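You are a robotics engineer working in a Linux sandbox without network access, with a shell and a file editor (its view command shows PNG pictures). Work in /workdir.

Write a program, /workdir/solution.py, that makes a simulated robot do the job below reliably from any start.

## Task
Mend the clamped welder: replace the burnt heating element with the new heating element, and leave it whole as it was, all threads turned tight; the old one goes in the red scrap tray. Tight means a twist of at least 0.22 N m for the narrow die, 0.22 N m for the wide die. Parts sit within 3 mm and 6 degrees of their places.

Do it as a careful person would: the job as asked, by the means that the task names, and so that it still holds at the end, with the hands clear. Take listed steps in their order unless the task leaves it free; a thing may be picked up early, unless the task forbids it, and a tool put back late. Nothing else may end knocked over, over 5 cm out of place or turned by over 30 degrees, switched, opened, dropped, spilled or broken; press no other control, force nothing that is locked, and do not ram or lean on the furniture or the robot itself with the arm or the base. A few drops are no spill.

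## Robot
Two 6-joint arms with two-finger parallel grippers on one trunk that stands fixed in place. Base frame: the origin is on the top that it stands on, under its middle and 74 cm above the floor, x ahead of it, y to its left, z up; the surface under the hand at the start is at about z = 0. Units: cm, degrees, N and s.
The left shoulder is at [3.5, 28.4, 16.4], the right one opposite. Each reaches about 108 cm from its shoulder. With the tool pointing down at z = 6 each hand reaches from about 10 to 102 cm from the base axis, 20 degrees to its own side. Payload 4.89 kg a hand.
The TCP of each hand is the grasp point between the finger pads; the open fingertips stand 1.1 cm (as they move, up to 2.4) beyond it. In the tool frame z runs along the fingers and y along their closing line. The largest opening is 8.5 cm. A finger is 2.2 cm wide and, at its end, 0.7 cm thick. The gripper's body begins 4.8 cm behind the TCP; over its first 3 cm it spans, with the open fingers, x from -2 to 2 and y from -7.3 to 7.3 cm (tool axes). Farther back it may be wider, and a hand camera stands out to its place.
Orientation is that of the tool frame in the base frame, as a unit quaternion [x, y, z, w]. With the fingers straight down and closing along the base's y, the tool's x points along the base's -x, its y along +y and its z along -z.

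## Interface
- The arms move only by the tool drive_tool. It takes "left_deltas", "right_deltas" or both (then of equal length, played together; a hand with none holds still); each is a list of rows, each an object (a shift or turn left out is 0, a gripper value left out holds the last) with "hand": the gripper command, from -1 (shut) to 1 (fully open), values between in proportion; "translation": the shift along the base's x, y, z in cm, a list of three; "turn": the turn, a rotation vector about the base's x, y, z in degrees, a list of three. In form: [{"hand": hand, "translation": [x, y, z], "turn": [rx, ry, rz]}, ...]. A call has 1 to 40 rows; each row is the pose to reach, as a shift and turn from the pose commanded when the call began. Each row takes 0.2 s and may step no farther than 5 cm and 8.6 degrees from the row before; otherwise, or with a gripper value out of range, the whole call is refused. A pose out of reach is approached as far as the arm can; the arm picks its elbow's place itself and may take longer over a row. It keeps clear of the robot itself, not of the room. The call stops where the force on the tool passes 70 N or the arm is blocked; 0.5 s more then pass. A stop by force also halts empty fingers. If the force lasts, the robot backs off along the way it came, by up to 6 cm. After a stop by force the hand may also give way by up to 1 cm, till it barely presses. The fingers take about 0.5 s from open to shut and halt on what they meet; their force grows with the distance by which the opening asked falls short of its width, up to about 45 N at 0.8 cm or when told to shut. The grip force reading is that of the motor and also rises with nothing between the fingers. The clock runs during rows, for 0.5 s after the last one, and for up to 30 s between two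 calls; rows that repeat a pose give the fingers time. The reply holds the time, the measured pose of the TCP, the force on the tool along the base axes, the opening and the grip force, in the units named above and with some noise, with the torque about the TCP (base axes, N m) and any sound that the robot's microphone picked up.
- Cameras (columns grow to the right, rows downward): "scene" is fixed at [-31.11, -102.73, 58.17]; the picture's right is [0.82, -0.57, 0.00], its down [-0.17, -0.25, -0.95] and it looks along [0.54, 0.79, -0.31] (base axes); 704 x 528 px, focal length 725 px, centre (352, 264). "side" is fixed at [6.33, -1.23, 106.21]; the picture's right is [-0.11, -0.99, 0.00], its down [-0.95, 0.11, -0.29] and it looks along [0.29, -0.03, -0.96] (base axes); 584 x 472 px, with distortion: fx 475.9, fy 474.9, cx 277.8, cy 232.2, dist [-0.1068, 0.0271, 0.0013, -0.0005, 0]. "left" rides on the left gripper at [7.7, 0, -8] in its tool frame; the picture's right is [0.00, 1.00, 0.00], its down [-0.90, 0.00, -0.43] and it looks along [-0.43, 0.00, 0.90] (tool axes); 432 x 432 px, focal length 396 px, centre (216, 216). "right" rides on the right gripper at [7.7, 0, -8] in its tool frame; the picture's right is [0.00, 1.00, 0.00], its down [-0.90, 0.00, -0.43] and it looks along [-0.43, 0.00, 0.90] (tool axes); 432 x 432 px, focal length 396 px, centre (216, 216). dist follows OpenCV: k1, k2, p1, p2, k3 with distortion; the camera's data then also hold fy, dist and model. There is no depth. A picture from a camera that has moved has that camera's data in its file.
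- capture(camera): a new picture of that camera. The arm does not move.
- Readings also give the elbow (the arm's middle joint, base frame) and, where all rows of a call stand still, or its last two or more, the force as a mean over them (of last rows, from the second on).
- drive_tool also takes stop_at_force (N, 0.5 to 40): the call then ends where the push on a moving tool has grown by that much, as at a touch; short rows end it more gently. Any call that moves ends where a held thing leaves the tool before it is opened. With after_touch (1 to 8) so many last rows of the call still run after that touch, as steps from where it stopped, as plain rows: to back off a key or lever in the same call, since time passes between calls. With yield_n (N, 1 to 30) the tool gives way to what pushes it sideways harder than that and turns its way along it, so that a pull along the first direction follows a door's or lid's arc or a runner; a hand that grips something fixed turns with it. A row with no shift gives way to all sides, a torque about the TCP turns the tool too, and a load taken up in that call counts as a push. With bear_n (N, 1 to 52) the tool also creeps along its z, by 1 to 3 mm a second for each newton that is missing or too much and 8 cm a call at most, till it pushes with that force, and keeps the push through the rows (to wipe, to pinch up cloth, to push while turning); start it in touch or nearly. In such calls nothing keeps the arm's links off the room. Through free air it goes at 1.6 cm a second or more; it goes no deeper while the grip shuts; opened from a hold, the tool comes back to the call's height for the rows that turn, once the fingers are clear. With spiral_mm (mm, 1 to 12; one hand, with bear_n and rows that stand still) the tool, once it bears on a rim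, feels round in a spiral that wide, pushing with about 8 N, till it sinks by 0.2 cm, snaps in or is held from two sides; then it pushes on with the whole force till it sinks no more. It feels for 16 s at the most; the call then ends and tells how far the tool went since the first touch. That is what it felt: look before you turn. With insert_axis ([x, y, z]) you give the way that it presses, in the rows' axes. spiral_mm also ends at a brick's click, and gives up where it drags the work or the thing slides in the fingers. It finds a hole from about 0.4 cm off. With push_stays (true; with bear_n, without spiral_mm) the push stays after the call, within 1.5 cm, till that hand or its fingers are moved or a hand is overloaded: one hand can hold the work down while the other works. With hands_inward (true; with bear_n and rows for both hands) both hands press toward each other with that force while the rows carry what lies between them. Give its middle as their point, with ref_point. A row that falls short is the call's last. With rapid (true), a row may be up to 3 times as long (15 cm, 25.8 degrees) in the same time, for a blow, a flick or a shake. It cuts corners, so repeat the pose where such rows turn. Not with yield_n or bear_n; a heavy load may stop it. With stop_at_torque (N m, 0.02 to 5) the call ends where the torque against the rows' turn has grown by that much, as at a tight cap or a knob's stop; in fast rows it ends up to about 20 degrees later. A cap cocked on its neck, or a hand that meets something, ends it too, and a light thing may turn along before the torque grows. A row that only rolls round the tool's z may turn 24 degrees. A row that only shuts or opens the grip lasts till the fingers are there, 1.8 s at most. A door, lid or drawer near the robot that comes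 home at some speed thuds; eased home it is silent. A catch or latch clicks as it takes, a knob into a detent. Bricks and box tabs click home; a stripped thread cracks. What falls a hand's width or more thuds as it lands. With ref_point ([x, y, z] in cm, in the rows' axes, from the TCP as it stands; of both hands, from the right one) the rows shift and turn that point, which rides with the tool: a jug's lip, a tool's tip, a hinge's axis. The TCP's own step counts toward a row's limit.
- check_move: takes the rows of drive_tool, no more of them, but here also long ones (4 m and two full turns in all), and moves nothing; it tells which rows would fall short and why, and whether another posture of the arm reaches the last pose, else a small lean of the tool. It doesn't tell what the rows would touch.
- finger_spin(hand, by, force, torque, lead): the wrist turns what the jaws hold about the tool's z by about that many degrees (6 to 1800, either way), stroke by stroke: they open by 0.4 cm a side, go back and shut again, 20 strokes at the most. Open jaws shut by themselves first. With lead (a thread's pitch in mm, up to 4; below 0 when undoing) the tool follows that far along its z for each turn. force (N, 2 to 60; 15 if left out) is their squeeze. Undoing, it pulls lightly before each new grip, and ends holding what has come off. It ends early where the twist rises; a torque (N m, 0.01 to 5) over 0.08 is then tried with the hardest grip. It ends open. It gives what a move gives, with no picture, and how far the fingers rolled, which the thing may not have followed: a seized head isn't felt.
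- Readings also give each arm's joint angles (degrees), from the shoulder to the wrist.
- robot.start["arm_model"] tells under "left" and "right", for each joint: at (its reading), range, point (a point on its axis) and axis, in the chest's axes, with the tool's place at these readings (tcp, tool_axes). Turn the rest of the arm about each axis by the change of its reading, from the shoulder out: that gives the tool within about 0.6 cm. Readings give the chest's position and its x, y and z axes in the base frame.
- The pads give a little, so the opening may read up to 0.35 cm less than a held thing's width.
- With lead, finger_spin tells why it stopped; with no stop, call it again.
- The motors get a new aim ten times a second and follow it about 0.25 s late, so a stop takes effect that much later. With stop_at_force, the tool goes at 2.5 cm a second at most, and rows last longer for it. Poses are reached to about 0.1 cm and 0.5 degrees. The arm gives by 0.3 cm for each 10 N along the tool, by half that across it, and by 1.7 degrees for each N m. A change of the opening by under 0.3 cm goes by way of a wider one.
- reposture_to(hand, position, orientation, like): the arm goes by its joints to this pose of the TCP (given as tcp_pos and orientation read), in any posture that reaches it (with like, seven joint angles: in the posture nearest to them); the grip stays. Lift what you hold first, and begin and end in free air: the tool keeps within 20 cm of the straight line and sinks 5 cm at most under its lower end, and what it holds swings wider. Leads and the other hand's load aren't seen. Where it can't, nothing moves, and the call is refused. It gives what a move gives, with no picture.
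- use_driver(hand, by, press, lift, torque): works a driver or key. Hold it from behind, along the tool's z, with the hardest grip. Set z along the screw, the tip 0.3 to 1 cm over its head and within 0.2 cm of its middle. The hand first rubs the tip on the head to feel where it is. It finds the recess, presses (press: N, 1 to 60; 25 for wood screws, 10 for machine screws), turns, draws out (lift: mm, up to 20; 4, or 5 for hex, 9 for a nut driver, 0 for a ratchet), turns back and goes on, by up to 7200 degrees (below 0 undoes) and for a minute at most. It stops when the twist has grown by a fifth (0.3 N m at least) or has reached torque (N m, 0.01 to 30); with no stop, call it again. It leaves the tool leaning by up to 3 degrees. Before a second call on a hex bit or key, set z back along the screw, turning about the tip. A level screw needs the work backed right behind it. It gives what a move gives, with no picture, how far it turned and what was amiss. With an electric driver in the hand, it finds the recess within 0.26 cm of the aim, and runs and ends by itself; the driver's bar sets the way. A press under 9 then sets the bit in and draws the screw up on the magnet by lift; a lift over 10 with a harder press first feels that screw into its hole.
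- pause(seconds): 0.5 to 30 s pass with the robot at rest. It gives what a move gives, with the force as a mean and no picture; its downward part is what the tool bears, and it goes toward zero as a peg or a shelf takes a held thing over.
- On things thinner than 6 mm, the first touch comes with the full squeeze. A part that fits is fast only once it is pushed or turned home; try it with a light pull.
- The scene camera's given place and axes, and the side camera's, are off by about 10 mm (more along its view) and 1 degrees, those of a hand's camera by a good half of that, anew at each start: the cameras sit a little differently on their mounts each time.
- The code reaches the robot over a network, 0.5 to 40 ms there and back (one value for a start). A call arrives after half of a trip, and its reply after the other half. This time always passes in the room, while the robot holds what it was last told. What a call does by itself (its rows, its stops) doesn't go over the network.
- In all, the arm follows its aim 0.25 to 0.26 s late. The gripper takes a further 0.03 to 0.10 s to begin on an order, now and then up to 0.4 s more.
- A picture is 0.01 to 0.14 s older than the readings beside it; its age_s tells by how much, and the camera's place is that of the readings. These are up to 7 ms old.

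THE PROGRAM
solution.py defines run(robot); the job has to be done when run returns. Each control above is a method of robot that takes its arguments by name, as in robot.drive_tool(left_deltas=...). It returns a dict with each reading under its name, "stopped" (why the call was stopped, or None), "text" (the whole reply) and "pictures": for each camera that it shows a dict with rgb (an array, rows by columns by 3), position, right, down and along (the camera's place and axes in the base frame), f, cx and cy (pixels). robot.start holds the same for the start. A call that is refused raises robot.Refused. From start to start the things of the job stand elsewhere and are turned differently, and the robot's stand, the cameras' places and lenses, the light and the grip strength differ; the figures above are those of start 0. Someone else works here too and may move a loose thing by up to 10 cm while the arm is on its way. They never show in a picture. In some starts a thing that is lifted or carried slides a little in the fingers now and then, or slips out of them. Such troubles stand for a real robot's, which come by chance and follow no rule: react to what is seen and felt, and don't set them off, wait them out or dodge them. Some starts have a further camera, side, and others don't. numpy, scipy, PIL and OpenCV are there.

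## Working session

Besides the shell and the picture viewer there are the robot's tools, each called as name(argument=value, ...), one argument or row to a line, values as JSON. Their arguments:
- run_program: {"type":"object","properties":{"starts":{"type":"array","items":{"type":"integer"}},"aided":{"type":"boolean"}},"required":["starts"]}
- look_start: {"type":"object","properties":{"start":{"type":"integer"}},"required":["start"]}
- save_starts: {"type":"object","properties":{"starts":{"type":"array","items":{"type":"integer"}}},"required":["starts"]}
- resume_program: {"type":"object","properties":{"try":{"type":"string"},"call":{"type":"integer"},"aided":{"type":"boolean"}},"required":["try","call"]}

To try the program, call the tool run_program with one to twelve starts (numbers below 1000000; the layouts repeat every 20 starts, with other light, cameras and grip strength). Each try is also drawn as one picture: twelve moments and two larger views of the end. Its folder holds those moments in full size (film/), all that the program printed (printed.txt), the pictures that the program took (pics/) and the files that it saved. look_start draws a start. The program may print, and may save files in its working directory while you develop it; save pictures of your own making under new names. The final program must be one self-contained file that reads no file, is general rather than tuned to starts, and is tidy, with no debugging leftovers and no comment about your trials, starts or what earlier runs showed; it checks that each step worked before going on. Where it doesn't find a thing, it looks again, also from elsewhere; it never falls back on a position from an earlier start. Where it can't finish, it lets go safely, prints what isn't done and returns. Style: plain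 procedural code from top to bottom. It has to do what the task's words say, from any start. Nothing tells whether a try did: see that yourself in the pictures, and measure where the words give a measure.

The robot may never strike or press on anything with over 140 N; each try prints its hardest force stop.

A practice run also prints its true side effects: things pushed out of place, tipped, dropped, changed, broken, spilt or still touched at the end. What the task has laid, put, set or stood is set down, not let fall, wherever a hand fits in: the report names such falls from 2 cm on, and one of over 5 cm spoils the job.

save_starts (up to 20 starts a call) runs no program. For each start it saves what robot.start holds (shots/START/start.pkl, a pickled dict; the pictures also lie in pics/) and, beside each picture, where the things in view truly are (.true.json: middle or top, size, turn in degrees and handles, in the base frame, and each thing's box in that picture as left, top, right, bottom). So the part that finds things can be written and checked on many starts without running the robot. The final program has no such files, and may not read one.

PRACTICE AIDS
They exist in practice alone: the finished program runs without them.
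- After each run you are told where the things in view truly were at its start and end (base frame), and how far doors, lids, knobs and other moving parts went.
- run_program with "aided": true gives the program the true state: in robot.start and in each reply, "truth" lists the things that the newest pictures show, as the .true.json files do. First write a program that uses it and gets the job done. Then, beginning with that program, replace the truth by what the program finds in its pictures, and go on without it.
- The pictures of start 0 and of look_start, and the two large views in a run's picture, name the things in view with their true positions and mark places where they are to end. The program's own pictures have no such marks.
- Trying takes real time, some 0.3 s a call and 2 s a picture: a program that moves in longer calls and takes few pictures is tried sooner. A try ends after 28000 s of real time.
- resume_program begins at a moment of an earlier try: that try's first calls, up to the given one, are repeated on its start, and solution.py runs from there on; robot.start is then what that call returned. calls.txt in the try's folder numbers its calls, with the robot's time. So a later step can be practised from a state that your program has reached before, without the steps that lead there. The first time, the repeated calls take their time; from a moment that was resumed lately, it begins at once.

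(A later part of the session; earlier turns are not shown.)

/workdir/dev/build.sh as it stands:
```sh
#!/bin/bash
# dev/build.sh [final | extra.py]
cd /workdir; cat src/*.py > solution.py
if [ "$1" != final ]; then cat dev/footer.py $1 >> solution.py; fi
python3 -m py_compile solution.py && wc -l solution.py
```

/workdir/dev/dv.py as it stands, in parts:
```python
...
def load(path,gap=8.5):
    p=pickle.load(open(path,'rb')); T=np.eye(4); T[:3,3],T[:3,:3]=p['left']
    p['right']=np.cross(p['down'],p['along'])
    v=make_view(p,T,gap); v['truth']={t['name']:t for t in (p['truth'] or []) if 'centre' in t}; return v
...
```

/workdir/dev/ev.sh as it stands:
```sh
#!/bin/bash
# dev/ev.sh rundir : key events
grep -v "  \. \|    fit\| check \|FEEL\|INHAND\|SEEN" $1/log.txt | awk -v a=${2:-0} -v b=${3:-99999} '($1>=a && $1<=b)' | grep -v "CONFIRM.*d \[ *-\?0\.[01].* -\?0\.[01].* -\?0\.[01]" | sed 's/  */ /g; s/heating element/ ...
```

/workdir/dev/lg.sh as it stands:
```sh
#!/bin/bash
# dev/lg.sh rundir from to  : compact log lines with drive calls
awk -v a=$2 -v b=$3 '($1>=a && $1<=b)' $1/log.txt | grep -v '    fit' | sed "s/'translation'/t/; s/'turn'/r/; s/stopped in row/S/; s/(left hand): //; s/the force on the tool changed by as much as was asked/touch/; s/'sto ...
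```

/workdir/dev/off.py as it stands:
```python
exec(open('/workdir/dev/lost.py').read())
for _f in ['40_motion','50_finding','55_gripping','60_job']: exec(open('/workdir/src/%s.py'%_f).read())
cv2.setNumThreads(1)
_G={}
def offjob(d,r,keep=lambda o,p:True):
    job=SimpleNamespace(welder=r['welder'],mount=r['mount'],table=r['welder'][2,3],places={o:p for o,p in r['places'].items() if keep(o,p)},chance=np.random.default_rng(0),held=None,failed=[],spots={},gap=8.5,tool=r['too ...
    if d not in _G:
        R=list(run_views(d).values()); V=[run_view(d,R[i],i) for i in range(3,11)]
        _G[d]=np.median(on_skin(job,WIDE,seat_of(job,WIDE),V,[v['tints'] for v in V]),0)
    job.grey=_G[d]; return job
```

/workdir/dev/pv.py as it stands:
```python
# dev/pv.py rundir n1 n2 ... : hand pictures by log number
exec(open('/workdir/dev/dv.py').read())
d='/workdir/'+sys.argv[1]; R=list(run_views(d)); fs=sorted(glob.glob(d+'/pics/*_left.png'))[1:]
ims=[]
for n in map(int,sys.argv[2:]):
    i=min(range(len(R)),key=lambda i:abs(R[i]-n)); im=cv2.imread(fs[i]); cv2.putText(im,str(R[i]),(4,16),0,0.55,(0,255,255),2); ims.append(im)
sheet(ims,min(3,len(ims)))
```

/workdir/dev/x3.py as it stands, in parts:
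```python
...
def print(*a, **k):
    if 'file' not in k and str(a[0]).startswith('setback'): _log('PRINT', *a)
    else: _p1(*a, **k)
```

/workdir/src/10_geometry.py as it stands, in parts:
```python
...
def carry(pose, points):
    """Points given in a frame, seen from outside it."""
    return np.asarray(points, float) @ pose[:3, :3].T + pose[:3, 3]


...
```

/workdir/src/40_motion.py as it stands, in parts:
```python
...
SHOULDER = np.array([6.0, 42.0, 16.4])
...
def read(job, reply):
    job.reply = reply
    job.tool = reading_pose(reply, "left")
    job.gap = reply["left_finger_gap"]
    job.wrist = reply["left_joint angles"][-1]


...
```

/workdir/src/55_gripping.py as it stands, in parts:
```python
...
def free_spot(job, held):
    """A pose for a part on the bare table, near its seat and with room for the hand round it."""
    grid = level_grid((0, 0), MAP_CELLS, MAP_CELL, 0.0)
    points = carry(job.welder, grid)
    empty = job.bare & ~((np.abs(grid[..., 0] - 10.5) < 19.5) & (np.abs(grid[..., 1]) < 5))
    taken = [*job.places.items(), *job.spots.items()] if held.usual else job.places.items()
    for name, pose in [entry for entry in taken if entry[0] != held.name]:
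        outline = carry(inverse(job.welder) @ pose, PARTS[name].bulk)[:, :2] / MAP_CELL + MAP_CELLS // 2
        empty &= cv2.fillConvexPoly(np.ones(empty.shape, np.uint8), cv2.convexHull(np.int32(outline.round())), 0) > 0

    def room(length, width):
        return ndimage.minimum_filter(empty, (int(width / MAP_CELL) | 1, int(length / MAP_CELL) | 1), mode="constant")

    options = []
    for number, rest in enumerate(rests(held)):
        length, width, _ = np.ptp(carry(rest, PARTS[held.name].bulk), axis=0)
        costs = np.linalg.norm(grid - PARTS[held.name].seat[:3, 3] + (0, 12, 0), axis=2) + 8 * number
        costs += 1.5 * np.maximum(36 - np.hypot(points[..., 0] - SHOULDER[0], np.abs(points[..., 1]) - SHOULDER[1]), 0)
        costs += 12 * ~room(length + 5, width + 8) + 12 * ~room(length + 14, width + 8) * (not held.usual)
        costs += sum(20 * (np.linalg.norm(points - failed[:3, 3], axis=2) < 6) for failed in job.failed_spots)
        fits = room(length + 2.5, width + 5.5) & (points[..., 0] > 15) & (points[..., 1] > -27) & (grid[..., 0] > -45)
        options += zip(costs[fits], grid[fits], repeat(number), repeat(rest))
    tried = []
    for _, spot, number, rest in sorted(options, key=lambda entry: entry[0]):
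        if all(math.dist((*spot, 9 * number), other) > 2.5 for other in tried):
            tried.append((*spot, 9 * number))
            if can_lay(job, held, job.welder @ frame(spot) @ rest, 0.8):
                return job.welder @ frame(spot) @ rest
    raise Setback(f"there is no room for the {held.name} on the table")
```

View /workdir/dev/v1.png

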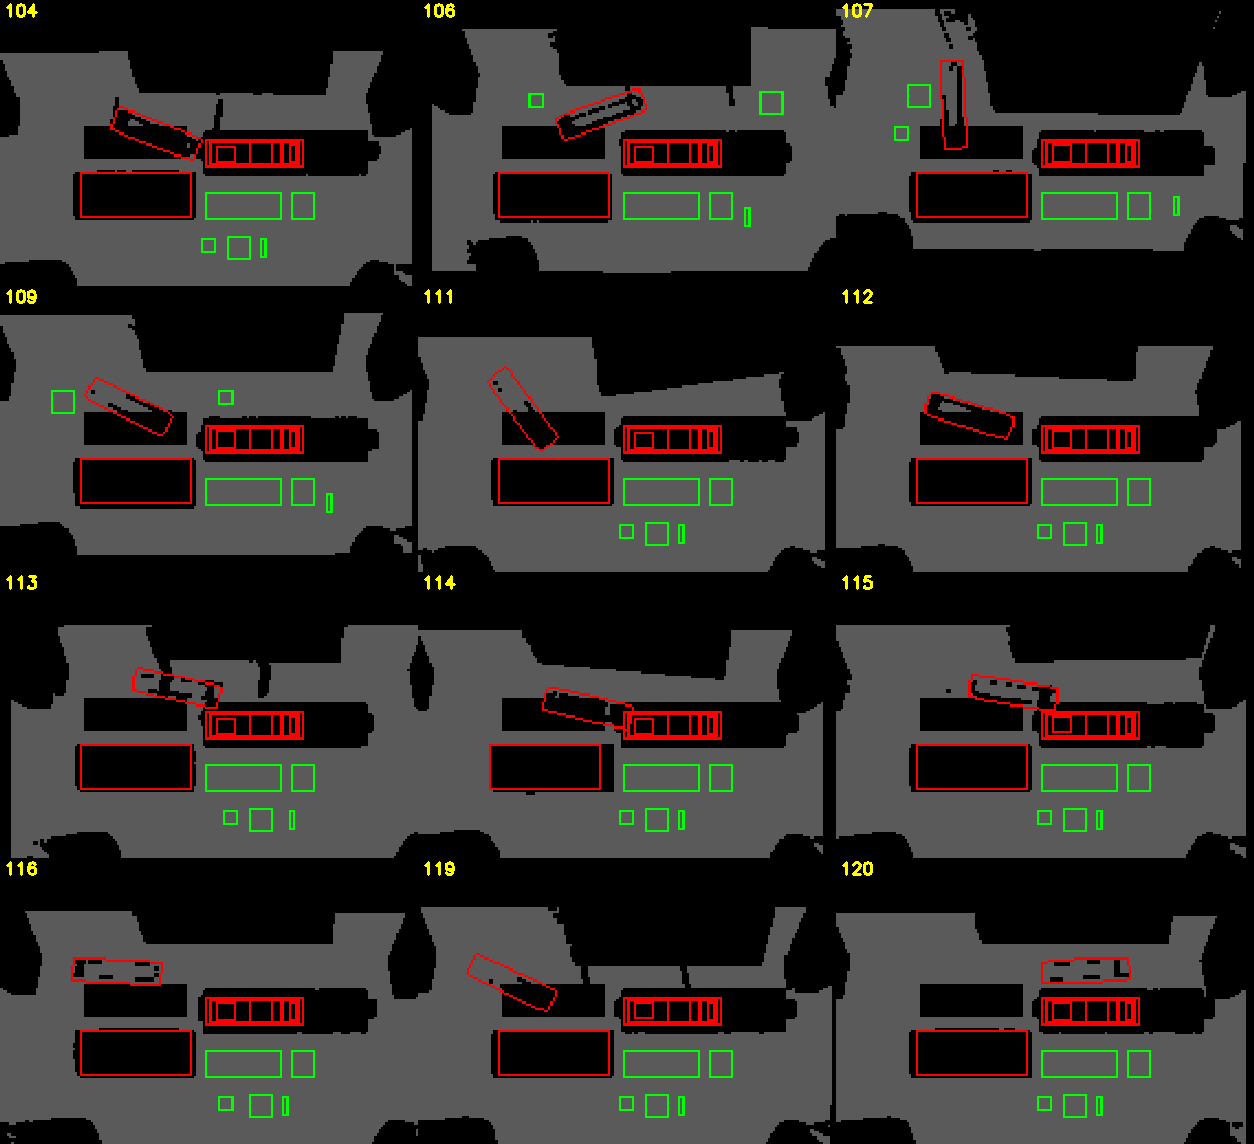

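```bash
cd /workdir && cat > dev/ed.py <<'E'
def sub(f, a, b):
    import glob
    f=glob.glob('/workdir/src/%s*'%f)[0]; s=open(f).read(); assert s.count(a)==1, (f,s.count(a),a); open(f,'w').write(s.replace(a,b))
E
python3 - <<'E'
exec(open('/workdir/dev/ed.py').read())
sub('55',"costs += 1.5 * np.maximum(36 - np.hypot(points[..., 0] - SHOULDER[0], np.abs(points[..., 1]) - SHOULDER[1]), 0)","costs += 1.5 * np.maximum(36 - np.hypot(x - SHOULDER[0], y - SHOULDER[1]), 0) + np.maximum(16 - x, 0)")
sub('55',"costs += sum(20 * (np.linalg.norm(points - failed[:3, 3], axis=2) < 6) for failed in job.failed_spots)","costs += sum(20 * (np.hypot(x - failed[0, 3], y - failed[1, 3]) < 6) for failed in job.failed_spots)")
sub('55',"(points[..., 0] > 15) & (points[..., 1] > -27) & (grid[..., 0] > -45)","(x > 7.5) & (np.hypot(x, y) > 14.5) & (y > -25) & (grid[..., 0] > -45)")
sub('55',"    points = carry(job.welder, grid)\n","    x, y, _ = carry(job.welder, grid).transpose(2, 0, 1)\n")
E
python3 dev/t60.py | head -5; dev/build.sh
```

```text
104 [('upp', 26, -3), ('ter', 26, -16), ('por', 26, -22), ('wid', 17, -7), ('nar', 17, 1)] True True
106 [('upp', 21, 7), ('ter', 21, -6), ('por', 21, -12), ('wid', 21, -18), ('nar', 12, 8)] True True
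107 [('upp', 16, -3), ('ter', 16, -16), ('por', 16, -22), ('wid', 41, 34), ('nar', 33, 38)] True True
109 [('upp', 21, -3), ('ter', 21, -17), ('por', 21, -23), ('wid', 13, -7), ('nar', 14, 4)] True True
111 [('upp', 26, -3), ('ter', 26, -17), ('por', 26, -23), ('wid', 17, -7), ('nar', 17, 1)] True True
1618 solution.py
```

run_program(
  starts=[127,133,126,129,128,123,137,121,122,125,130,138],
  aided=true,
)

```text
start 127: the program ran to its end; ended at 890 s after 487 calls; force stops 0; side effects: none; picture: runs/031_start127/film.png
truly, at the start (base frame, cm): new heating element middle [39.3, 25.8, 1.8], turned -179.0 degrees; upper half plate middle [28.2, -3.0, 4.8], turned -90.0 degrees; terminal guard middle [28.2, -14.1, 4.4], turned -90.0 degrees; narrow die middle [28.2, 1.0, 6.9], turned -90.0 degrees; wide die middle [28.2, -7.0, 7.2], turned -90.0 degrees; red scrap tray top [18.7, 21.5, 0.4], turned -90.0 degrees; leaflet middle [46.9, -4.8, 13.3], turned -91.0 degrees
truly, at the end (base frame, cm): new heating element middle [28.2, -5.3, 4.7], turned -90.0 degrees; upper half plate middle [28.2, -3.1, 4.8], turned -90.0 degrees; terminal guard middle [28.2, -14.1, 4.4], turned -90.0 degrees; narrow die middle [28.2, 1.0, 6.8], turned 26.0 degrees; wide die middle [28.2, -7.0, 7.2], turned 22.0 degrees; burnt heating element middle [18.6, 20.3, 1.3], turned -90.0 degrees; red scrap tray top [18.7, 21.5, 0.4], turned -90.0 degrees; leaflet middle [47.4, -5.7, 13.3], turned -92.0 degrees; red scrap tray middle [18.7, 21.5, 1.1], turned -90.0 degrees; heater unit middle [8.2, -77.4, 2.4], turned -90.0 degrees
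The welder is mended.
t=890

start 133: the program ran to its end; ended at 960 s after 525 calls; force stops 0; side effects: none; picture: runs/031_start133/film.png
truly, at the start (base frame, cm): new heating element middle [46.8, 21.7, 0.9], turned -97.0 degrees; upper half plate middle [38.2, 7.0, 4.8], turned -90.0 degrees; terminal guard middle [38.2, -4.1, 4.4], turned -90.0 degrees; narrow die middle [38.2, 11.0, 6.9], turned -90.0 degrees; wide die middle [38.2, 3.0, 7.2], turned -90.0 degrees; leaflet middle [62.3, 5.8, 13.3], turned -91.0 degrees; red scrap tray middle [28.7, 31.5, 1.1], turned -90.0 degrees
truly, at the end (base frame, cm): new heating element middle [38.2, 4.7, 4.7], turned -90.0 degrees; upper half plate middle [38.3, 7.0, 4.8], turned -90.0 degrees; terminal guard middle [38.2, -4.1, 4.4], turned -90.0 degrees; narrow die middle [38.2, 11.0, 6.8], turned 41.0 degrees; wide die middle [38.2, 3.0, 7.2], turned 40.0 degrees; burnt heating element middle [28.7, 31.5, 1.3], turned -90.0 degrees; red scrap tray top [28.7, 31.5, 0.4], turned -90.0 degrees; leaflet middle [62.3, 5.8, 13.3], turned -91.0 degrees; red scrap tray middle [28.7, 31.5, 1.1], turned -90.0 degrees
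The welder is mended.
t=960

start 126: the program ran to its end; ended at 16 s after 5 calls; force stops 0; side effects: none; picture: runs/031_start126/film.png
truly, at the start (base frame, cm): new heating element middle [41.9, 20.6, 1.7], turned 109.0 degrees; upper half plate middle [33.2, 7.0, 4.8], turned -90.0 degrees; terminal guard middle [33.2, -4.1, 4.4], turned -90.0 degrees; narrow die middle [33.2, 11.0, 6.9], turned -90.0 degrees; wide die middle [33.2, 3.0, 7.2], turned -90.0 degrees; red scrap tray top [23.7, 31.5, 0.4], turned -90.0 degrees; leaflet middle [58.1, 8.0, 13.3], turned -90.0 degrees
truly, at the end (base frame, cm): new heating element middle [41.9, 20.6, 1.7], turned 109.0 degrees; upper half plate middle [33.2, 7.0, 4.8], turned -90.0 degrees; terminal guard middle [33.2, -4.1, 4.4], turned -90.0 degrees; narrow die middle [33.2, 11.0, 6.9], turned -90.0 degrees; wide die middle [33.2, 3.0, 7.2], turned -90.0 degrees; red scrap tray top [23.7, 31.5, 0.4], turned -90.0 degrees; leaflet middle [58.1, 8.0, 13.3], turned -90.0 degrees
Stopped: the arm didn't get through. Not done: find the welder; take off the narrow die; take off the wide die; take off the terminal guard; take off the upper half plate; take off the porcelain bridge; put the burnt heating element in the tray; fit the new heating element; fit the porcelain bridge; fit the upper half plate; fit the terminal guard; screw on the wide die; screw on the narrow die.
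t=16

start 129: the program ran to its end; ended at 864 s after 497 calls; force stops 0; side effects: none; picture: runs/031_start129/film.png
truly, at the start (base frame, cm): new heating element middle [40.7, 22.8, 1.8], turned -115.0 degrees; upper half plate middle [33.2, -3.0, 4.8], turned -90.0 degrees; terminal guard middle [33.2, -14.1, 4.4], turned -90.0 degrees; narrow die middle [33.2, 1.0, 6.9], turned -90.0 degrees; wide die middle [33.2, -7.0, 7.2], turned -90.0 degrees; red scrap tray top [23.7, 21.5, 0.4], turned -90.0 degrees; leaflet middle [58.1, -2.0, 13.3], turned -90.0 degrees; red scrap tray middle [23.7, 21.5, 1.1], turned -90.0 degrees
truly, at the end (base frame, cm): new heating element middle [33.2, -5.3, 4.7], turned -90.0 degrees; upper half plate middle [33.3, -3.0, 4.8], turned -90.0 degrees; terminal guard middle [33.2, -14.1, 4.4], turned -90.0 degrees; narrow die middle [33.2, 1.0, 6.9], turned 32.0 degrees; wide die middle [33.2, -7.0, 7.2], turned 28.0 degrees; burnt heating element middle [23.7, 21.6, 1.3], turned -90.0 degrees; red scrap tray top [23.7, 21.5, 0.4], turned -90.0 degrees; leaflet middle [58.1, -2.0, 13.3], turned -90.0 degrees; red scrap tray middle [23.7, 21.5, 1.1], turned -90.0 degrees; heater unit middle [13.2, -77.4, 2.4], turned -90.0 degrees
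The welder is mended.
t=864

start 128: the program ran to its end; ended at 823 s after 465 calls; force stops 0; side effects: none; picture: runs/031_start128/film.png
truly, at the start (base frame, cm): new heating element middle [35.7, 26.7, 2.5], turned -90.0 degrees; upper half plate middle [33.2, 2.0, 4.8], turned -90.0 degrees; terminal guard middle [33.2, -9.1, 4.4], turned -90.0 degrees; narrow die middle [33.2, 6.0, 6.9], turned -90.0 degrees; wide die middle [33.2, -2.0, 7.2], turned -90.0 degrees; red scrap tray top [23.7, 26.5, 0.4], turned -90.0 degrees; leaflet middle [50.8, -7.2, 13.3], turned -87.0 degrees
truly, at the end (base frame, cm): new heating element middle [33.2, -0.3, 4.7], turned -90.0 degrees; upper half plate middle [33.2, 1.9, 4.8], turned -90.0 degrees; terminal guard middle [33.2, -9.1, 4.4], turned -90.0 degrees; narrow die middle [33.2, 6.0, 6.9], turned 31.0 degrees; wide die middle [33.2, -2.0, 7.2], turned 32.0 degrees; burnt heating element middle [23.7, 26.4, 1.3], turned -90.0 degrees; red scrap tray top [23.7, 26.5, 0.4], turned -90.0 degrees; leaflet middle [50.8, -7.2, 13.3], turned -87.0 degrees; red scrap tray middle [23.7, 26.5, 1.1], turned -90.0 degrees
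The welder is mended.
t=823

start 123: the program ran to its end; ended at 843 s after 478 calls; force stops 0; side effects: none; picture: runs/031_start123/film.png
truly, at the start (base frame, cm): new heating element middle [43.1, 31.1, 2.1], turned 84.0 degrees; upper half plate middle [38.2, 2.0, 4.8], turned -90.0 degrees; terminal guard middle [38.2, -9.1, 4.4], turned -90.0 degrees; narrow die middle [38.2, 6.0, 6.9], turned -90.0 degrees; wide die middle [38.2, -2.0, 7.2], turned -90.0 degrees; red scrap tray top [28.7, 26.5, 0.4], turned -90.0 degrees; leaflet middle [57.2, -3.9, 13.3], turned -92.0 degrees; red scrap tray middle [28.7, 26.5, 1.1], turned -90.0 degrees
truly, at the end (base frame, cm): new heating element middle [38.2, -0.3, 4.7], turned -90.0 degrees; upper half plate middle [38.3, 2.0, 4.8], turned -90.0 degrees; terminal guard middle [38.2, -9.1, 4.4], turned -90.0 degrees; narrow die middle [38.2, 6.0, 6.8], turned 29.0 degrees; wide die middle [38.2, -2.0, 7.2], turned 30.0 degrees; burnt heating element middle [28.7, 26.6, 1.3], turned -90.0 degrees; red scrap tray top [28.7, 26.5, 0.4], turned -90.0 degrees; leaflet middle [57.2, -3.9, 13.3], turned -92.0 degrees; red scrap tray middle [28.7, 26.5, 1.1], turned -90.0 degrees
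The welder is mended.
t=843

start 137: the program ran to its end; ended at 848 s after 486 calls; force stops 0; side effects: none; picture: runs/031_start137/film.png
truly, at the start (base frame, cm): new heating element middle [43.9, 27.1, 2.4], turned 70.0 degrees; upper half plate middle [38.2, 2.0, 4.8], turned -90.0 degrees; terminal guard middle [38.2, -9.1, 4.4], turned -90.0 degrees; narrow die middle [38.2, 6.0, 6.9], turned -90.0 degrees; wide die middle [38.2, -2.0, 7.2], turned -90.0 degrees; burnt heating element middle [38.2, -0.3, 4.7], turned -90.0 degrees; red scrap tray top [28.7, 26.5, 0.4], turned -90.0 degrees; leaflet middle [62.3, 4.3, 13.3], turned -90.0 degrees; red scrap tray middle [28.7, 26.5, 1.1], turned -90.0 degrees
truly, at the end (base frame, cm): new heating element middle [38.2, -0.4, 4.7], turned -90.0 degrees; upper half plate middle [38.2, 1.9, 4.8], turned -90.0 degrees; terminal guard middle [38.2, -9.1, 4.4], turned -90.0 degrees; narrow die middle [38.2, 6.0, 6.8], turned 30.0 degrees; wide die middle [38.2, -2.0, 7.2], turned 32.0 degrees; burnt heating element middle [28.7, 26.4, 1.3], turned -90.0 degrees; red scrap tray top [28.7, 26.5, 0.4], turned -90.0 degrees; leaflet middle [62.3, 4.3, 13.3], turned -90.0 degrees; red scrap tray middle [28.7, 26.5, 1.1], turned -90.0 degrees
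The welder is mended.
t=848

start 121: the program ran to its end; ended at 840 s after 471 calls; force stops 0; side effects: none; picture: runs/031_start121/film.png
truly, at the start (base frame, cm): new heating element middle [46.0, 13.9, 1.2], turned -84.0 degrees; upper half plate middle [38.2, -3.0, 4.8], turned -90.0 degrees; terminal guard middle [38.2, -14.1, 4.4], turned -90.0 degrees; narrow die middle [38.2, 1.0, 6.9], turned -90.0 degrees; wide die middle [38.2, -7.0, 7.2], turned -90.0 degrees; red scrap tray top [31.2, 19.1, 0.4], turned -84.0 degrees; leaflet middle [62.3, -9.3, 13.3], turned -89.0 degrees; red scrap tray middle [31.2, 19.1, 1.1], turned -84.0 degrees
truly, at the end (base frame, cm): new heating element middle [38.2, -5.3, 4.7], turned -90.0 degrees; upper half plate middle [38.2, -3.1, 4.8], turned -90.0 degrees; terminal guard middle [38.2, -14.1, 4.4], turned -90.0 degrees; narrow die middle [38.2, 1.0, 6.8], turned 28.0 degrees; wide die middle [38.2, -7.0, 7.2], turned 31.0 degrees; burnt heating element middle [31.3, 19.1, 1.3], turned -85.0 degrees; red scrap tray top [31.2, 19.1, 0.4], turned -84.0 degrees; leaflet middle [62.3, -9.3, 13.3], turned -89.0 degrees; red scrap tray middle [31.2, 19.1, 1.1], turned -84.0 degrees
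The welder is mended.
t=840

start 122: the program ran to its end; ended at 1051 s after 580 calls; force stops 1, the hardest at 70 N; side effects: none; picture: runs/031_start122/film.png
truly, at the start (base frame, cm): new heating element middle [44.0, 18.2, 1.8], turned -95.0 degrees; upper half plate middle [38.2, -3.0, 4.8], turned -90.0 degrees; terminal guard middle [38.2, -14.1, 4.4], turned -90.0 degrees; narrow die middle [38.2, 1.0, 6.9], turned -90.0 degrees; wide die middle [38.2, -7.0, 7.2], turned -90.0 degrees; red scrap tray top [28.7, 21.5, 0.4], turned -90.0 degrees; leaflet middle [61.6, -3.3, 13.3], turned -90.0 degrees; red scrap tray middle [28.7, 21.5, 1.1], turned -90.0 degrees
truly, at the end (base frame, cm): new heating element middle [38.2, -5.3, 4.7], turned -90.0 degrees; upper half plate middle [38.2, -3.1, 4.8], turned -90.0 degrees; terminal guard middle [38.2, -14.1, 4.4], turned -90.0 degrees; narrow die middle [38.2, 1.0, 6.8], turned 32.0 degrees; wide die middle [38.2, -7.0, 7.2], turned 27.0 degrees; burnt heating element middle [28.8, 21.5, 1.3], turned -91.0 degrees; red scrap tray top [28.7, 21.5, 0.4], turned -90.0 degrees; leaflet middle [61.6, -3.3, 13.3], turned -90.0 degrees; red scrap tray middle [28.7, 21.5, 1.1], turned -90.0 degrees
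setback: the scrap tray isn't where it was
setback: the terminal guard isn't where it was
The welder is mended.
t=1051

start 125: the program ran to its end; ended at 862 s after 495 calls; force stops 0; side effects: none; picture: runs/031_start125/film.png
truly, at the start (base frame, cm): new heating element middle [45.5, 32.1, 1.8], turned -72.0 degrees; upper half plate middle [38.2, 7.0, 4.8], turned -90.0 degrees; terminal guard middle [38.2, -4.1, 4.4], turned -90.0 degrees; narrow die middle [38.2, 11.0, 6.9], turned -90.0 degrees; wide die middle [38.2, 3.0, 7.2], turned -90.0 degrees; red scrap tray top [28.7, 31.5, 0.4], turned -90.0 degrees; leaflet middle [58.2, -3.0, 13.3], turned -88.0 degrees; red scrap tray middle [28.7, 31.5, 1.1], turned -90.0 degrees
truly, at the end (base frame, cm): new heating element middle [38.2, 4.7, 4.7], turned -90.0 degrees; upper half plate middle [38.2, 6.9, 4.8], turned -90.0 degrees; terminal guard middle [38.2, -4.1, 4.4], turned -90.0 degrees; narrow die middle [38.2, 11.0, 6.8], turned 28.0 degrees; wide die middle [38.2, 3.0, 7.2], turned 33.0 degrees; burnt heating element middle [28.6, 31.5, 1.3], turned -90.0 degrees; red scrap tray top [28.7, 31.5, 0.4], turned -90.0 degrees; leaflet middle [58.2, -3.0, 13.3], turned -88.0 degrees; red scrap tray middle [28.7, 31.5, 1.1], turned -90.0 degrees
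The welder is mended.
t=862

start 130: the program ran to its end; ended at 995 s after 571 calls; force stops 0; side effects: none; picture: runs/031_start130/film.png
truly, at the start (base frame, cm): new heating element middle [43.9, 27.1, 2.0], turned -64.0 degrees; upper half plate middle [38.2, 2.0, 4.8], turned -90.0 degrees; terminal guard middle [38.2, -9.1, 4.4], turned -90.0 degrees; narrow die middle [38.2, 6.0, 6.9], turned -90.0 degrees; wide die middle [38.2, -2.0, 7.2], turned -90.0 degrees; red scrap tray top [28.7, 26.5, 0.4], turned -90.0 degrees; leaflet middle [62.4, 3.7, 13.3], turned -90.0 degrees
truly, at the end (base frame, cm): new heating element middle [38.2, -0.4, 4.7], turned -90.0 degrees; upper half plate middle [38.2, 1.9, 4.8], turned -90.0 degrees; terminal guard middle [38.2, -9.1, 4.4], turned -90.0 degrees; narrow die middle [38.2, 6.0, 6.9], turned -142.0 degrees; wide die middle [38.2, -2.0, 7.2], turned 31.0 degrees; burnt heating element middle [28.7, 26.5, 1.3], turned -90.0 degrees; red scrap tray top [28.7, 26.5, 0.4], turned -90.0 degrees; leaflet middle [62.4, 3.7, 13.3], turned -90.0 degrees; red scrap tray middle [28.7, 26.5, 1.1], turned -90.0 degrees
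setback: the narrow die slipped out of the fingers
The welder is mended.
t=995

start 138: the program ran to its end; ended at 1099 s after 632 calls; force stops 0; side effects: none; picture: runs/031_start138/film.png
truly, at the start (base frame, cm): new heating element middle [40.7, 21.7, 2.5], turned -90.0 degrees; upper half plate middle [38.2, -3.0, 4.8], turned -90.0 degrees; terminal guard middle [38.2, -14.1, 4.4], turned -90.0 degrees; narrow die middle [38.2, 1.0, 6.9], turned -90.0 degrees; wide die middle [38.2, -7.0, 7.2], turned -90.0 degrees; red scrap tray top [28.7, 21.5, 0.4], turned -90.0 degrees; leaflet middle [57.0, 1.5, 13.3], turned -88.0 degrees; red scrap tray middle [28.7, 21.5, 1.1], turned -90.0 degrees
truly, at the end (base frame, cm): new heating element middle [38.2, -5.3, 4.7], turned -90.0 degrees; upper half plate middle [38.3, -3.0, 4.8], turned -90.0 degrees; terminal guard middle [38.2, -14.1, 4.4], turned -90.0 degrees; narrow die middle [38.2, 1.0, 6.8], turned 29.0 degrees; wide die middle [38.2, -7.0, 7.2], turned 28.0 degrees; burnt heating element middle [28.8, 21.5, 1.3], turned -90.0 degrees; leaflet middle [57.0, 1.5, 13.3], turned -88.0 degrees; red scrap tray middle [28.7, 21.5, 1.1], turned -90.0 degrees
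setback: the new heating element doesn't go into its seat
setback: the porcelain bridge has shifted in the fingers
The welder is mended.
t=1099
```

```bash
cd /workdir; dev/lg.sh runs/031_start126 1 5 330| sed 's/  */ /g'; echo; grep -h "70 N\|force on the tool pass\|S [0-9]* the force" runs/031_start122/log.txt runs/026_start119/log.txt | head -3 | cut -c1-300;  grep -h "stopped in row" runs/031_start122/log.txt runs/026_start119/log.txt | grep -v "as much as was asked\|torque" | cut -c1-330; dev/ev.sh runs/031_start122 215 460 | grep -v SPOT | cut -c1-150; python3 - <<'E'
import pickle
R=pickle.load(open('/workdir/runs/031_start127/rec.pkl','rb')); last=None
for r in R:
    t=r['truth'].get('leaflet')
    if t:
        if t['centre']!=last: print(r['n'],t['centre'],'prev seen',locals().get('pn'),r['stack'][:4]); last=t['centre']
        pn=r['n']
E
```

```text
 1 7.8 . 1 {} [58.94, 43.91, 33.1] F [0.2, -0.2, -0.4] T [-0.01, 0.0, 0.01] g 8.46 0.0 j -16.8 
 2 10.3 . 16 {t: [-21.78, -11.96, 6.41], r: [-0.0, 25.0, -0.0]} [57.39, 43.94, 35.51] F [0.7, 0.8, -0.2] T [-0.01, -0.03, 0.03] g 8.46 0.1 j -6.1 S 6 the arm was blocked; the commanded pose is now the measured 
 3 12.0 . 6 {t: [1.55, -0.03, -2.41], r: [-16.74, -16.16, 0.0]} [58.84, 43.92, 33.13] F [-0.8, -0.1, -0.3] T [-0.01, 0.01, 0.0] g 8.46 0.1 j -16.6 
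 3 12.0 find_welder RAISED the arm didn't get through
 3 12.0 PRINT Stopped: the arm didn't get through. Not done: find the welder; take off the narrow die; take off the wide die; take off the terminal guard; take off the upper half plate; take off the porcelain bridge; put the burnt heating element in the tray; fit the new heating element; fit the porcelain bridge; fit the upp
 4 14.4 . 8 {t: [-0.0, 0.01, 4.0], r: [24.0, 24.0, 0.0]} [57.38, 43.92, 34.75] F [0.5, 0.3, -0.1] T [0.01, -0.02, -0.02] g 8.46 0.1 j -6.1 S 6 the arm was blocked (hand on something outside); the command
 5 16.2 . 6 {t: [1.46, 0.0, -1.62], r: [-16.47, -16.39, -0.1]} [58.79, 43.91, 33.13] F [-1.0, 1.0, 0.5] T [0.0, 0.01, 0.01] g 8.46 0.0 j -16.7 

 511  929.7   . 1 {'hand': -1.0} {} [38.21, -7.06, 8.7] F [-1.0, -0.2, 0.4] T [-0.18, 0.5, 0.04] g 4.85 38.5 j 164.4 stopped in row 1 (left hand): the force on the tool passed its limit at 70 N (the readings
 154  265.9   . 22 {'translation': [-21.51, 4.91, -4.53], 'turn': [0.06, -0.05, -68.11]} {} [28.71, -4.84, 7.35] F [-1.1, -0.9, 2.4] T [-0.04, 0.01, -0.02] g 0.59 0.0 j 163.0 stopped in row 9 (left hand): the force on the tool passed its limit at 70 N (the readings
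 511  929.7   . 1 {'hand': -1.0} {} [38.21, -7.06, 8.7] F [-1.0, -0.2, 0.4] T [-0.18, 0.5, 0.04] g 4.85 38.5 j 164.4 stopped in row 1 (left hand): the force on the tool passed its limit at 70 N (the readings
 154  265.9   . 22 {'translation': [-21.51, 4.91, -4.53], 'turn': [0.06, -0.05, -68.11]} {} [28.71, -4.84, 7.35] F [-1.1, -0.9, 2.4] T [-0.04, 0.01, -0.02] g 0.59 0.0 j 163.0 stopped in row 9 (left hand): the force on the tool passed its limit at 70 N (the readings
 229 398.2 RECOG scrap tray [215, 219, 224, 229] [28.82 21.5 -0.16] y-90.0 t1.0 0.79 604
 229 398.2 LOCATE scrap tray [28.82 21.5 -0.16] y-90.0 t1.0 T [28.7, 21.5, 1.1] y-90.0 t0 z[0.0, 2.2]
 242 428.0 confirm RAISED the scrap tray isn't where it was
 242 428.0 PRINT setback: the scrap tray isn't where it was
 270 474.8 RECOG scrap tray [256, 260, 265, 270] [28.83 21.49 -0.2 ] y-90.0 t1.4 0.76 539
 270 474.8 LOCATE scrap tray [28.83 21.49 -0.2 ] y-90.0 t1.4 T [28.7, 21.5, 1.1] y-90.0 t0 z[0.0, 2.2]
 287 499.6 RECOG burnt  [274, 278, 282, 287] [ 17.36 -22.02 2.7 ] y-89.8 t16.1 0.83 788
 287 499.6 LOCATE burnt  [ 17.36 -22.02 2.7 ] y-89.8 t16.1 T [17.2, -22.2, 3.6] y-90.0 t16 z[-0.1, 7.3]
 293 499.6 GRIP burnt  False w 3.98 skew 0.0 up [-0. 0. 1.] tool [ 17.32 -23.54 4.36] y-89.8 t16.1
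 296 537.8 CONFIRM burnt  [ 17.35 -22.02 2.71] y-89.9 t16.0 d [-0. -0.01 0.01] T [17.2, -22.2, 3.6] y-90.0 t16 z[-0.1, 7.3]
 314 574.7 DONE burnt  scrap
 331 594.9 RECOG new  [318, 322, 326, 331] [43.85 18.24 1. ] y-94.5 t21.3 0.73 543
 331 594.9 LOCATE new  [43.85 18.24 1. ] y-94.5 t21.3 T [44.0, 18.2, 1.8] y-95.0 t23 z[-0.1, 3.8]
 332 594.9 GRIP new  True w 4.78 skew 0.0 up [0. 0. 1.] tool [44.24 10.51 3.47] y-94.5 t21.3
 335 633.0 CONFIRM new  [43.83 18.25 1.04] y-94.7 t21.9 d [-0. -0.03 0.04] T [44.0, 18.2, 1.8] y-95.0 t23 z[-0.1, 3.8]
 360 678.5 DONE new  fit_part
 361 678.5 GRIP porcelain bridge True w 4.4 skew 0.0 up [0. 0. 1.] tool [ 26.4 -22.9 2.36] y-89.8 t0.1
 363 681.4 CONFIRM porcelain bridge [ 26.41 -22.51 0.02] y-89.9 t0.2 d [0. 0.02 0.03] T [26.3, -22.5, 0.6] y-90.0 t0 z[0.0, 1.2]
 385 710.6 DONE porcelain bridge fit_part
 386 710.6 GRIP upper half plate True w 5.6 skew 0.0 up [0. 0. 1.] tool [26.37 -2.95 2.25] y-89.8 t0.1
 411 749.3 DONE upper half plate fit_part
 412 749.3 GRIP terminal guard True w 5.58 skew 0.0 up [0. 0. 1.] tool [ 26.37 -16.5 3.38] y-89.9 t0.1
 414 752.3 confirm RAISED the terminal guard isn't where it was
 414 752.3 PRINT setback: the terminal guard isn't where it was
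 433 774.9 RECOG terminal guard [420, 424, 428, 433] [ 17.4 -16.28 0. ] y-94.6 t0.1 0.74 242
 433 774.9 LOCATE terminal guard [ 17.4 -16.28 0. ] y-94.6 t0.1 T [17.3, -16.3, 1.8] y-95.0 t0 z[0.0, 3.6]
 434 774.9 GRIP terminal guard True w 5.58 skew 0.0 up [0. 0. 1.] tool [ 17.39 -16.28 3.38] y-94.6 t0.1
 457 831.5 DONE terminal guard fit_part
 458 831.5 GRIP wide die True w 5.0 skew 0.0 up [0. 0. 1.] tool [16.74 -6.84 3.14] y-90.0 t0.2
 460 834.7 CONFIRM wide die [16.75 -6.81 0.05] y-90.0 t0.2 d [-0.04 0.01 0. ] T [16.7, -6.9, 1.8] y-166.0 t0 z[0.0, 3.5]
7 [46.9, -4.8, 13.3] prev seen None ['look', 'find_welder', 'prepare', 'run']
296 [47.4, -5.7, 13.3] prev seen 285 ['measure_in_hand', 'hover', 'fit_part', 'move_part']
```

```bash
cd /workdir && dev/lg.sh runs/031_start122 242 252 220 | sed 's/  */ /g'; grep "    fit" runs/031_start122/log.txt | awk '$1==242'; grep -v "  \. \|    fit\| check " runs/031_start138/log.txt | awk '$1>=255 && $1<=480' | grep -v "FEEL.*False" | sed 's/  */ /g; s/heating element//' | cut -c1-180; python3 dev/pv.py runs/031_start122 242 274 282
```

```text
 242 428.0 confirm RAISED the scrap tray isn't where it was
 242 428.0 PRINT setback: the scrap tray isn't where it was
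 243 428.0 check every row is in reach
 243 428.0 SPOT burnt heating element [ 17.28 -21.96 0.01] y-90.0 t0.0 tool [ 17.3 -29.56 2.57] y-89.8 t0.4
 244 436.9 . 22 {t: [-14.63, -36.76, 1.54], r: [0.0, 0.0, -36.01]} [14.24, -22.94, 8.78] F [0.3, 1.1, -0.2] T [0.01, 0.04, 0.0] g 4.8 38.5 j -54.8 
 245 439.5 . 10 {t: [3.08, -6.63, -1.56], r: [-0.0, 0.0, 35.85]} [17.27, -29.47, 7.17] F [0.1, 0.6, -0.2] T [-0.01, 0.02, -0.02] g 4.8 38.8 j -20.0 
 246 442.8 . 14 {t: [0.0, 0.0, -3.97]} {saf: 3.5} [17.25, -29.51, 3.28] F [0.8, 0.8, 1.1] T [0.12, -0.04, -0.06] g 4.8 38.8 j -19.6 
 246 442.8 FEEL burnt heating element False [ 17.25 -21.89 0.75] y-90.2 t0.3 seat [ 16.54 -21.03 -3.06]
 247 444.1 . 22 {t: [0.0, 0.0, -2.2]} {saf: 3.5} [17.28, -29.57, 3.1] F [0.2, -0.7, 0.8] T [0.1, -0.05, -0.01] g 4.8 38.4 j -19.5 S 4 touch; the c
 247 444.1 FEEL burnt heating element True [ 17.27 -21.95 0.57] y-90.1 t0.3 seat [ 16.6 -21.01 -3.24]
 248 445.1 . 1 {'hand': 0.39} [17.28, -29.57, 3.09] F [-0.3, 0.1, -0.3] T [-0.02, 0.02, 0.03] g 5.89 0.1 j -19.5 
 249 446.2 . 3 {t: [0.01, -0.06, 6.0], r: [-0.0, -0.0, -0.0]} [17.29, -29.69, 9.13] F [-0.5, 0.2, 0.1] T [0.02, -0.01, -0.03] g 5.89 0.0 j -19.5 
 250 447.1 . 1 {'hand': 1.0} [17.29, -29.69, 9.13] F [0.3, 0.1, 0.2] T [0.0, 0.01, -0.02] g 8.49 0.1 j -19.5 
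 251 448.3 . 3 {t: [0.01, -0.04, 4.0], r: [-0.0, 0.0, 0.0]} [17.43, -29.68, 13.13] F [0.0, -0.5, -1.0] T [0.01, 0.03, -0.01] g 8.49 0.1 j -19.6 
 252 451.2 . 12 {t: [20.85, 26.71, 9.68], r: [-0.57, -0.08, -0.1]} [38.13, -2.8, 22.65] F [-1.4, -0.2, -0.7] T [0.0, -0.02, -0.01] g 8.49 0.1 j -49.7 
 242  428.0     fit 5 [242, 215, 219, 224, 229] [28.84 21.5  -0.19] y-90.0 t1.9 0.77
 242  428.0     fit 1 [242] [28.86 21.35 -0.27] y-90.1 t1.9 0.71
 268 458.8 RECOG new  [255, 259, 263, 268] [40.72 21.64 1.69] y-89.9 t0.4 0.70 506
 268 458.8 LOCATE new  [40.72 21.64 1.69] y-89.9 t0.4 T [40.7, 21.7, 2.5] y-90.0 t0 z[1.5, 3.5]
 269 458.8 GRIP new  True w 4.78 skew 0.0 up [0. 0. 1.] tool [40.71 14.01 4.24] y-89.9 t0.4
 272 495.9 CONFIRM new  [40.73 21.65 1.68] y-90.0 t0.4 d [-0. 0.01 -0.01] T [40.7, 21.7, 2.5] y-90.0 t0 z[1.5, 3.5]
 281 515.5 INHAND new  [-0.13 0.04 0.07] [-0.4 -0.04 -0.22] [38.23 -5.26 9.04] y-90.1 t0.3 T [38.2, -5.3, 9.8] y-90.0 t1 z[8.7, 11.0]
 288 527.4 FEEL new  True [38.22 -5.4 4.08] y-89.7 t0.2 seat [0. 0.01 0.26]
 290 528.7 INHAND new  [-0.16 0.06 0.08] [-0.52 0.03 -0.33] [38.26 -5.35 9. ] y-90.3 t0.0 T [38.2, -5.4, 9.8] y-90.0 t0 z[8.7, 10.9]
 293 536.7 FEEL new  True [38.14 -5.38 4.09] y-89.8 t0.1 seat [-0.02 -0.06 0.27]
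 295 538.2 INHAND new  [-0.17 0.06 0.24] [-0.61 1.06 -0.42] [38.14 -5.25 9.05] y-89.8 t0.9 T [38.1, -5.4, 9.8] y-90.0 t1 z[8.6, 11.0]
 304 551.8 FEEL new  True [38.2 -5.3 4.06] y-90.0 t0.1 seat [-0.09 -0.01 0.24]
 306 553.1 INHAND new  [-0.18 0.06 0.25] [-0.65 1.15 -0.34] [38.13 -5.4 8.98] y-89.9 t0.1 T [38.1, -5.5, 9.7] y-90.0 t0 z[8.6, 10.8]
 309 561.4 FEEL new  True [38.24 -5.52 4.17] y-89.8 t0.6 seat [0.13 0.03 0.35]
 311 562.7 INHAND new  [-0.16 0.07 0.25] [-0.69 1.25 -0.4 ] [38.22 -5.47 9.01] y-89.9 t0.6 T [38.2, -5.5, 9.8] y-90.0 t0 z[8.7, 10.8]
 314 570.3 FEEL new  True [38.38 -5.45 4.26] y-90.0 t0.1 seat [0.05 0.17 0.44]
 316 571.7 INHAND new  [-0.17 0.05 0.26] [-0.72 1.33 -0.35] [38.12 -5.34 9.06] y-89.9 t0.1 T [38.1, -5.4, 9.8] y-90.0 t0 z[8.7, 10.9]
 321 581.7 FEEL new  True [38.12 -5.41 4.07] y-89.9 t0.3 seat [ 0.01 -0.08 0.25]
 323 583.2 INHAND new  [-0.17 0.08 0.48] [-0.82 3.03 -0.4 ] [38.31 -5.27 9.08] y-89.9 t1.6 T [38.2, -5.3, 9.8] y-90.0 t1 z[8.5, 11.0]
 332 596.4 FEEL new  True [38.26 -5.19 4.08] y-90.1 t0.4 seat [-0.21 0.05 0.26]
 334 597.7 INHAND new  [-0.2 0.07 0.48] [-0.9 3. -0.46] [38.33 -5.5 8.95] y-90.1 t0.4 T [38.3, -5.6, 9.7] y-90.0 t0 z[8.6, 10.7]
 342 610.5 FEEL new  True [38.15 -5.57 4.08] y-89.7 t0.0 seat [ 0.17 -0.06 0.26]
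 342 610.5 PRINT setback: the new  doesn't go into its seat
 364 635.0 RECOG new  [351, 355, 359, 364] [38.24 -5.67 4.14] y-89.7 t2.1 0.62 344
 364 635.0 LOCATE new  [38.24 -5.67 4.14] y-89.7 t2.1 T [38.1, -5.7, 4.9] y-90.0 t1 z[3.7, 6.2]
 365 635.0 GRIP new  True w 4.78 skew 0.0 up [0. 0. 1.] tool [ 38.22 -13.38 6.46] y-89.7 t2.1
 368 668.9 CONFIRM new  [38.2 -5.67 4.13] y-89.6 t1.5 d [-0. -0.05 -0.01] T [38.1, -5.7, 4.9] y-90.0 t1 z[3.7, 6.2]
 381 689.0 INHAND new  [-0.1 -0.02 0.29] [-0.07 1.42 0.22] [38.07 -5.3 9.33] y-89.6 t1.2 T [38.0, -5.4, 9.8] y-89.0 t1 z[8.7, 11.0]
 386 699.1 FEEL new  True [38.19 -5.37 4.01] y-90.1 t0.2 seat [-0.02 -0.01 0.19]
 390 702.0 CONFIRM new  [38.11 -5.48 3.96] y-89.7 t0.2 d [ 0.09 -0.1 0.14] T [38.1, -5.4, 4.9] y-90.0 t1 z[3.7, 6.1]
 390 702.0 DONE new  fit_part
 391 702.0 GRIP porcelain bridge True w 4.4 skew 0.0 up [0. 0. 1.] tool [ 26.37 -23.29 2.43] y-89.8 t0.3
 393 704.9 CONFIRM porcelain bridge [ 26.36 -22.86 0.08] y-89.8 t0.4 d [-0.05 -0.01 0.03] T [26.4, -22.9, 0.6] y-90.0 t0 z[0.0, 1.2]
 402 719.0 measure_in_hand RAISED the porcelain bridge has shifted in the fingers
 402 719.0 PRINT setback: the porcelain bridge has shifted in the fingers
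 405 719.0 SPOT porcelain bridge [ 18.71 -19.01 1.76] y0.0 t0.0 tool [ 18.07 -19.02 3.29] y0.1 t46.4
 409 732.8 FEEL porcelain bridge True [ 23.55 -17.76 4.48] y-102.2 t46.5 seat [ 3.55 -14.66 -0.04]
 431 757.9 RECOG porcelain bridge [418, 422, 426, 431] [ 23.51 -17.98 3.68] y-102.6 t1.1 0.83 181
 431 757.9 LOCATE porcelain bridge [ 23.51 -17.98 3.68] y-102.6 t1.1 T [23.5, -18.0, 4.3] y-103.0 t0 z[3.7, 4.9]
 432 757.9 GRIP porcelain bridge True w 4.4 skew 0.0 up [0. 0. 1.] tool [ 23.41 -18.42 6.04] y-102.6 t1.1
 435 777.8 CONFIRM porcelain bridge [ 23.5 -18. 3.65] y-102.8 t0.2 d [ 0.02 -0.01 -0.02] T [23.5, -18.0, 4.3] y-103.0 t0 z[3.7, 4.9]
 444 791.4 INHAND porcelain bridge [-0.07 -0.04 0.04] [-0.12 -0.1 -0.15] [ 38.2 -14.21 7.73] y-90.1 t0.4 T [38.2, -14.2, 8.2] y-90.0 t0 z[7.6, 8.8]
 453 803.4 FEEL porcelain bridge True [ 38.22 -14.19 4.64] y-90.1 t0.3 seat [-0.02 0.01 0.12]
 457 806.3 CONFIRM porcelain bridge [ 38.25 -14.19 4.62] y-90.2 t0.2 d [-0.01 0.04 0.09] T [38.2, -14.2, 5.1] y-90.0 t1 z[4.5, 5.7]
 457 806.3 DONE porcelain bridge fit_part
 458 806.3 GRIP upper half plate True w 5.6 skew 0.0 up [0. 0. 1.] tool [26.23 -3.07 2.26] y-89.7 t0.1
 460 808.9 CONFIRM upper half plate [26.24 -3.06 0.11] y-89.7 t0.1 d [-0.01 0.01 0.03] T [26.2, -3.1, 0.6] y-90.0 t0 z[0.0, 1.2]
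 469 823.5 INHAND upper half plate [-0.02 -0.03 -0.06] [-0.2 -0.3 0.08] [38.11 -3.03 7.63] y-90.1 t0.6 T [38.1, -3.1, 8.1] y-90.0 t1 z[7.5, 8.8]
 473 828.7 FEEL upper half plate True [38.26 -3.01 6.49] y-90.1 t0.2 seat [0.01 0.06 2.27]
 475 829.8 INHAND upper half plate [-0.02 -0.03 -0.06] [-0.15 -0.5 0.07] [38.28 -2.87 7.68] y-90.1 t0.1 T [38.3, -2.9, 8.2] y-90.0 t0 z[7.6, 8.9]
 479 835.0 FEEL upper half plate True [38.22 -3.01 6.46] y-90.1 t0.0 seat [0.01 0.01 2.24]
```

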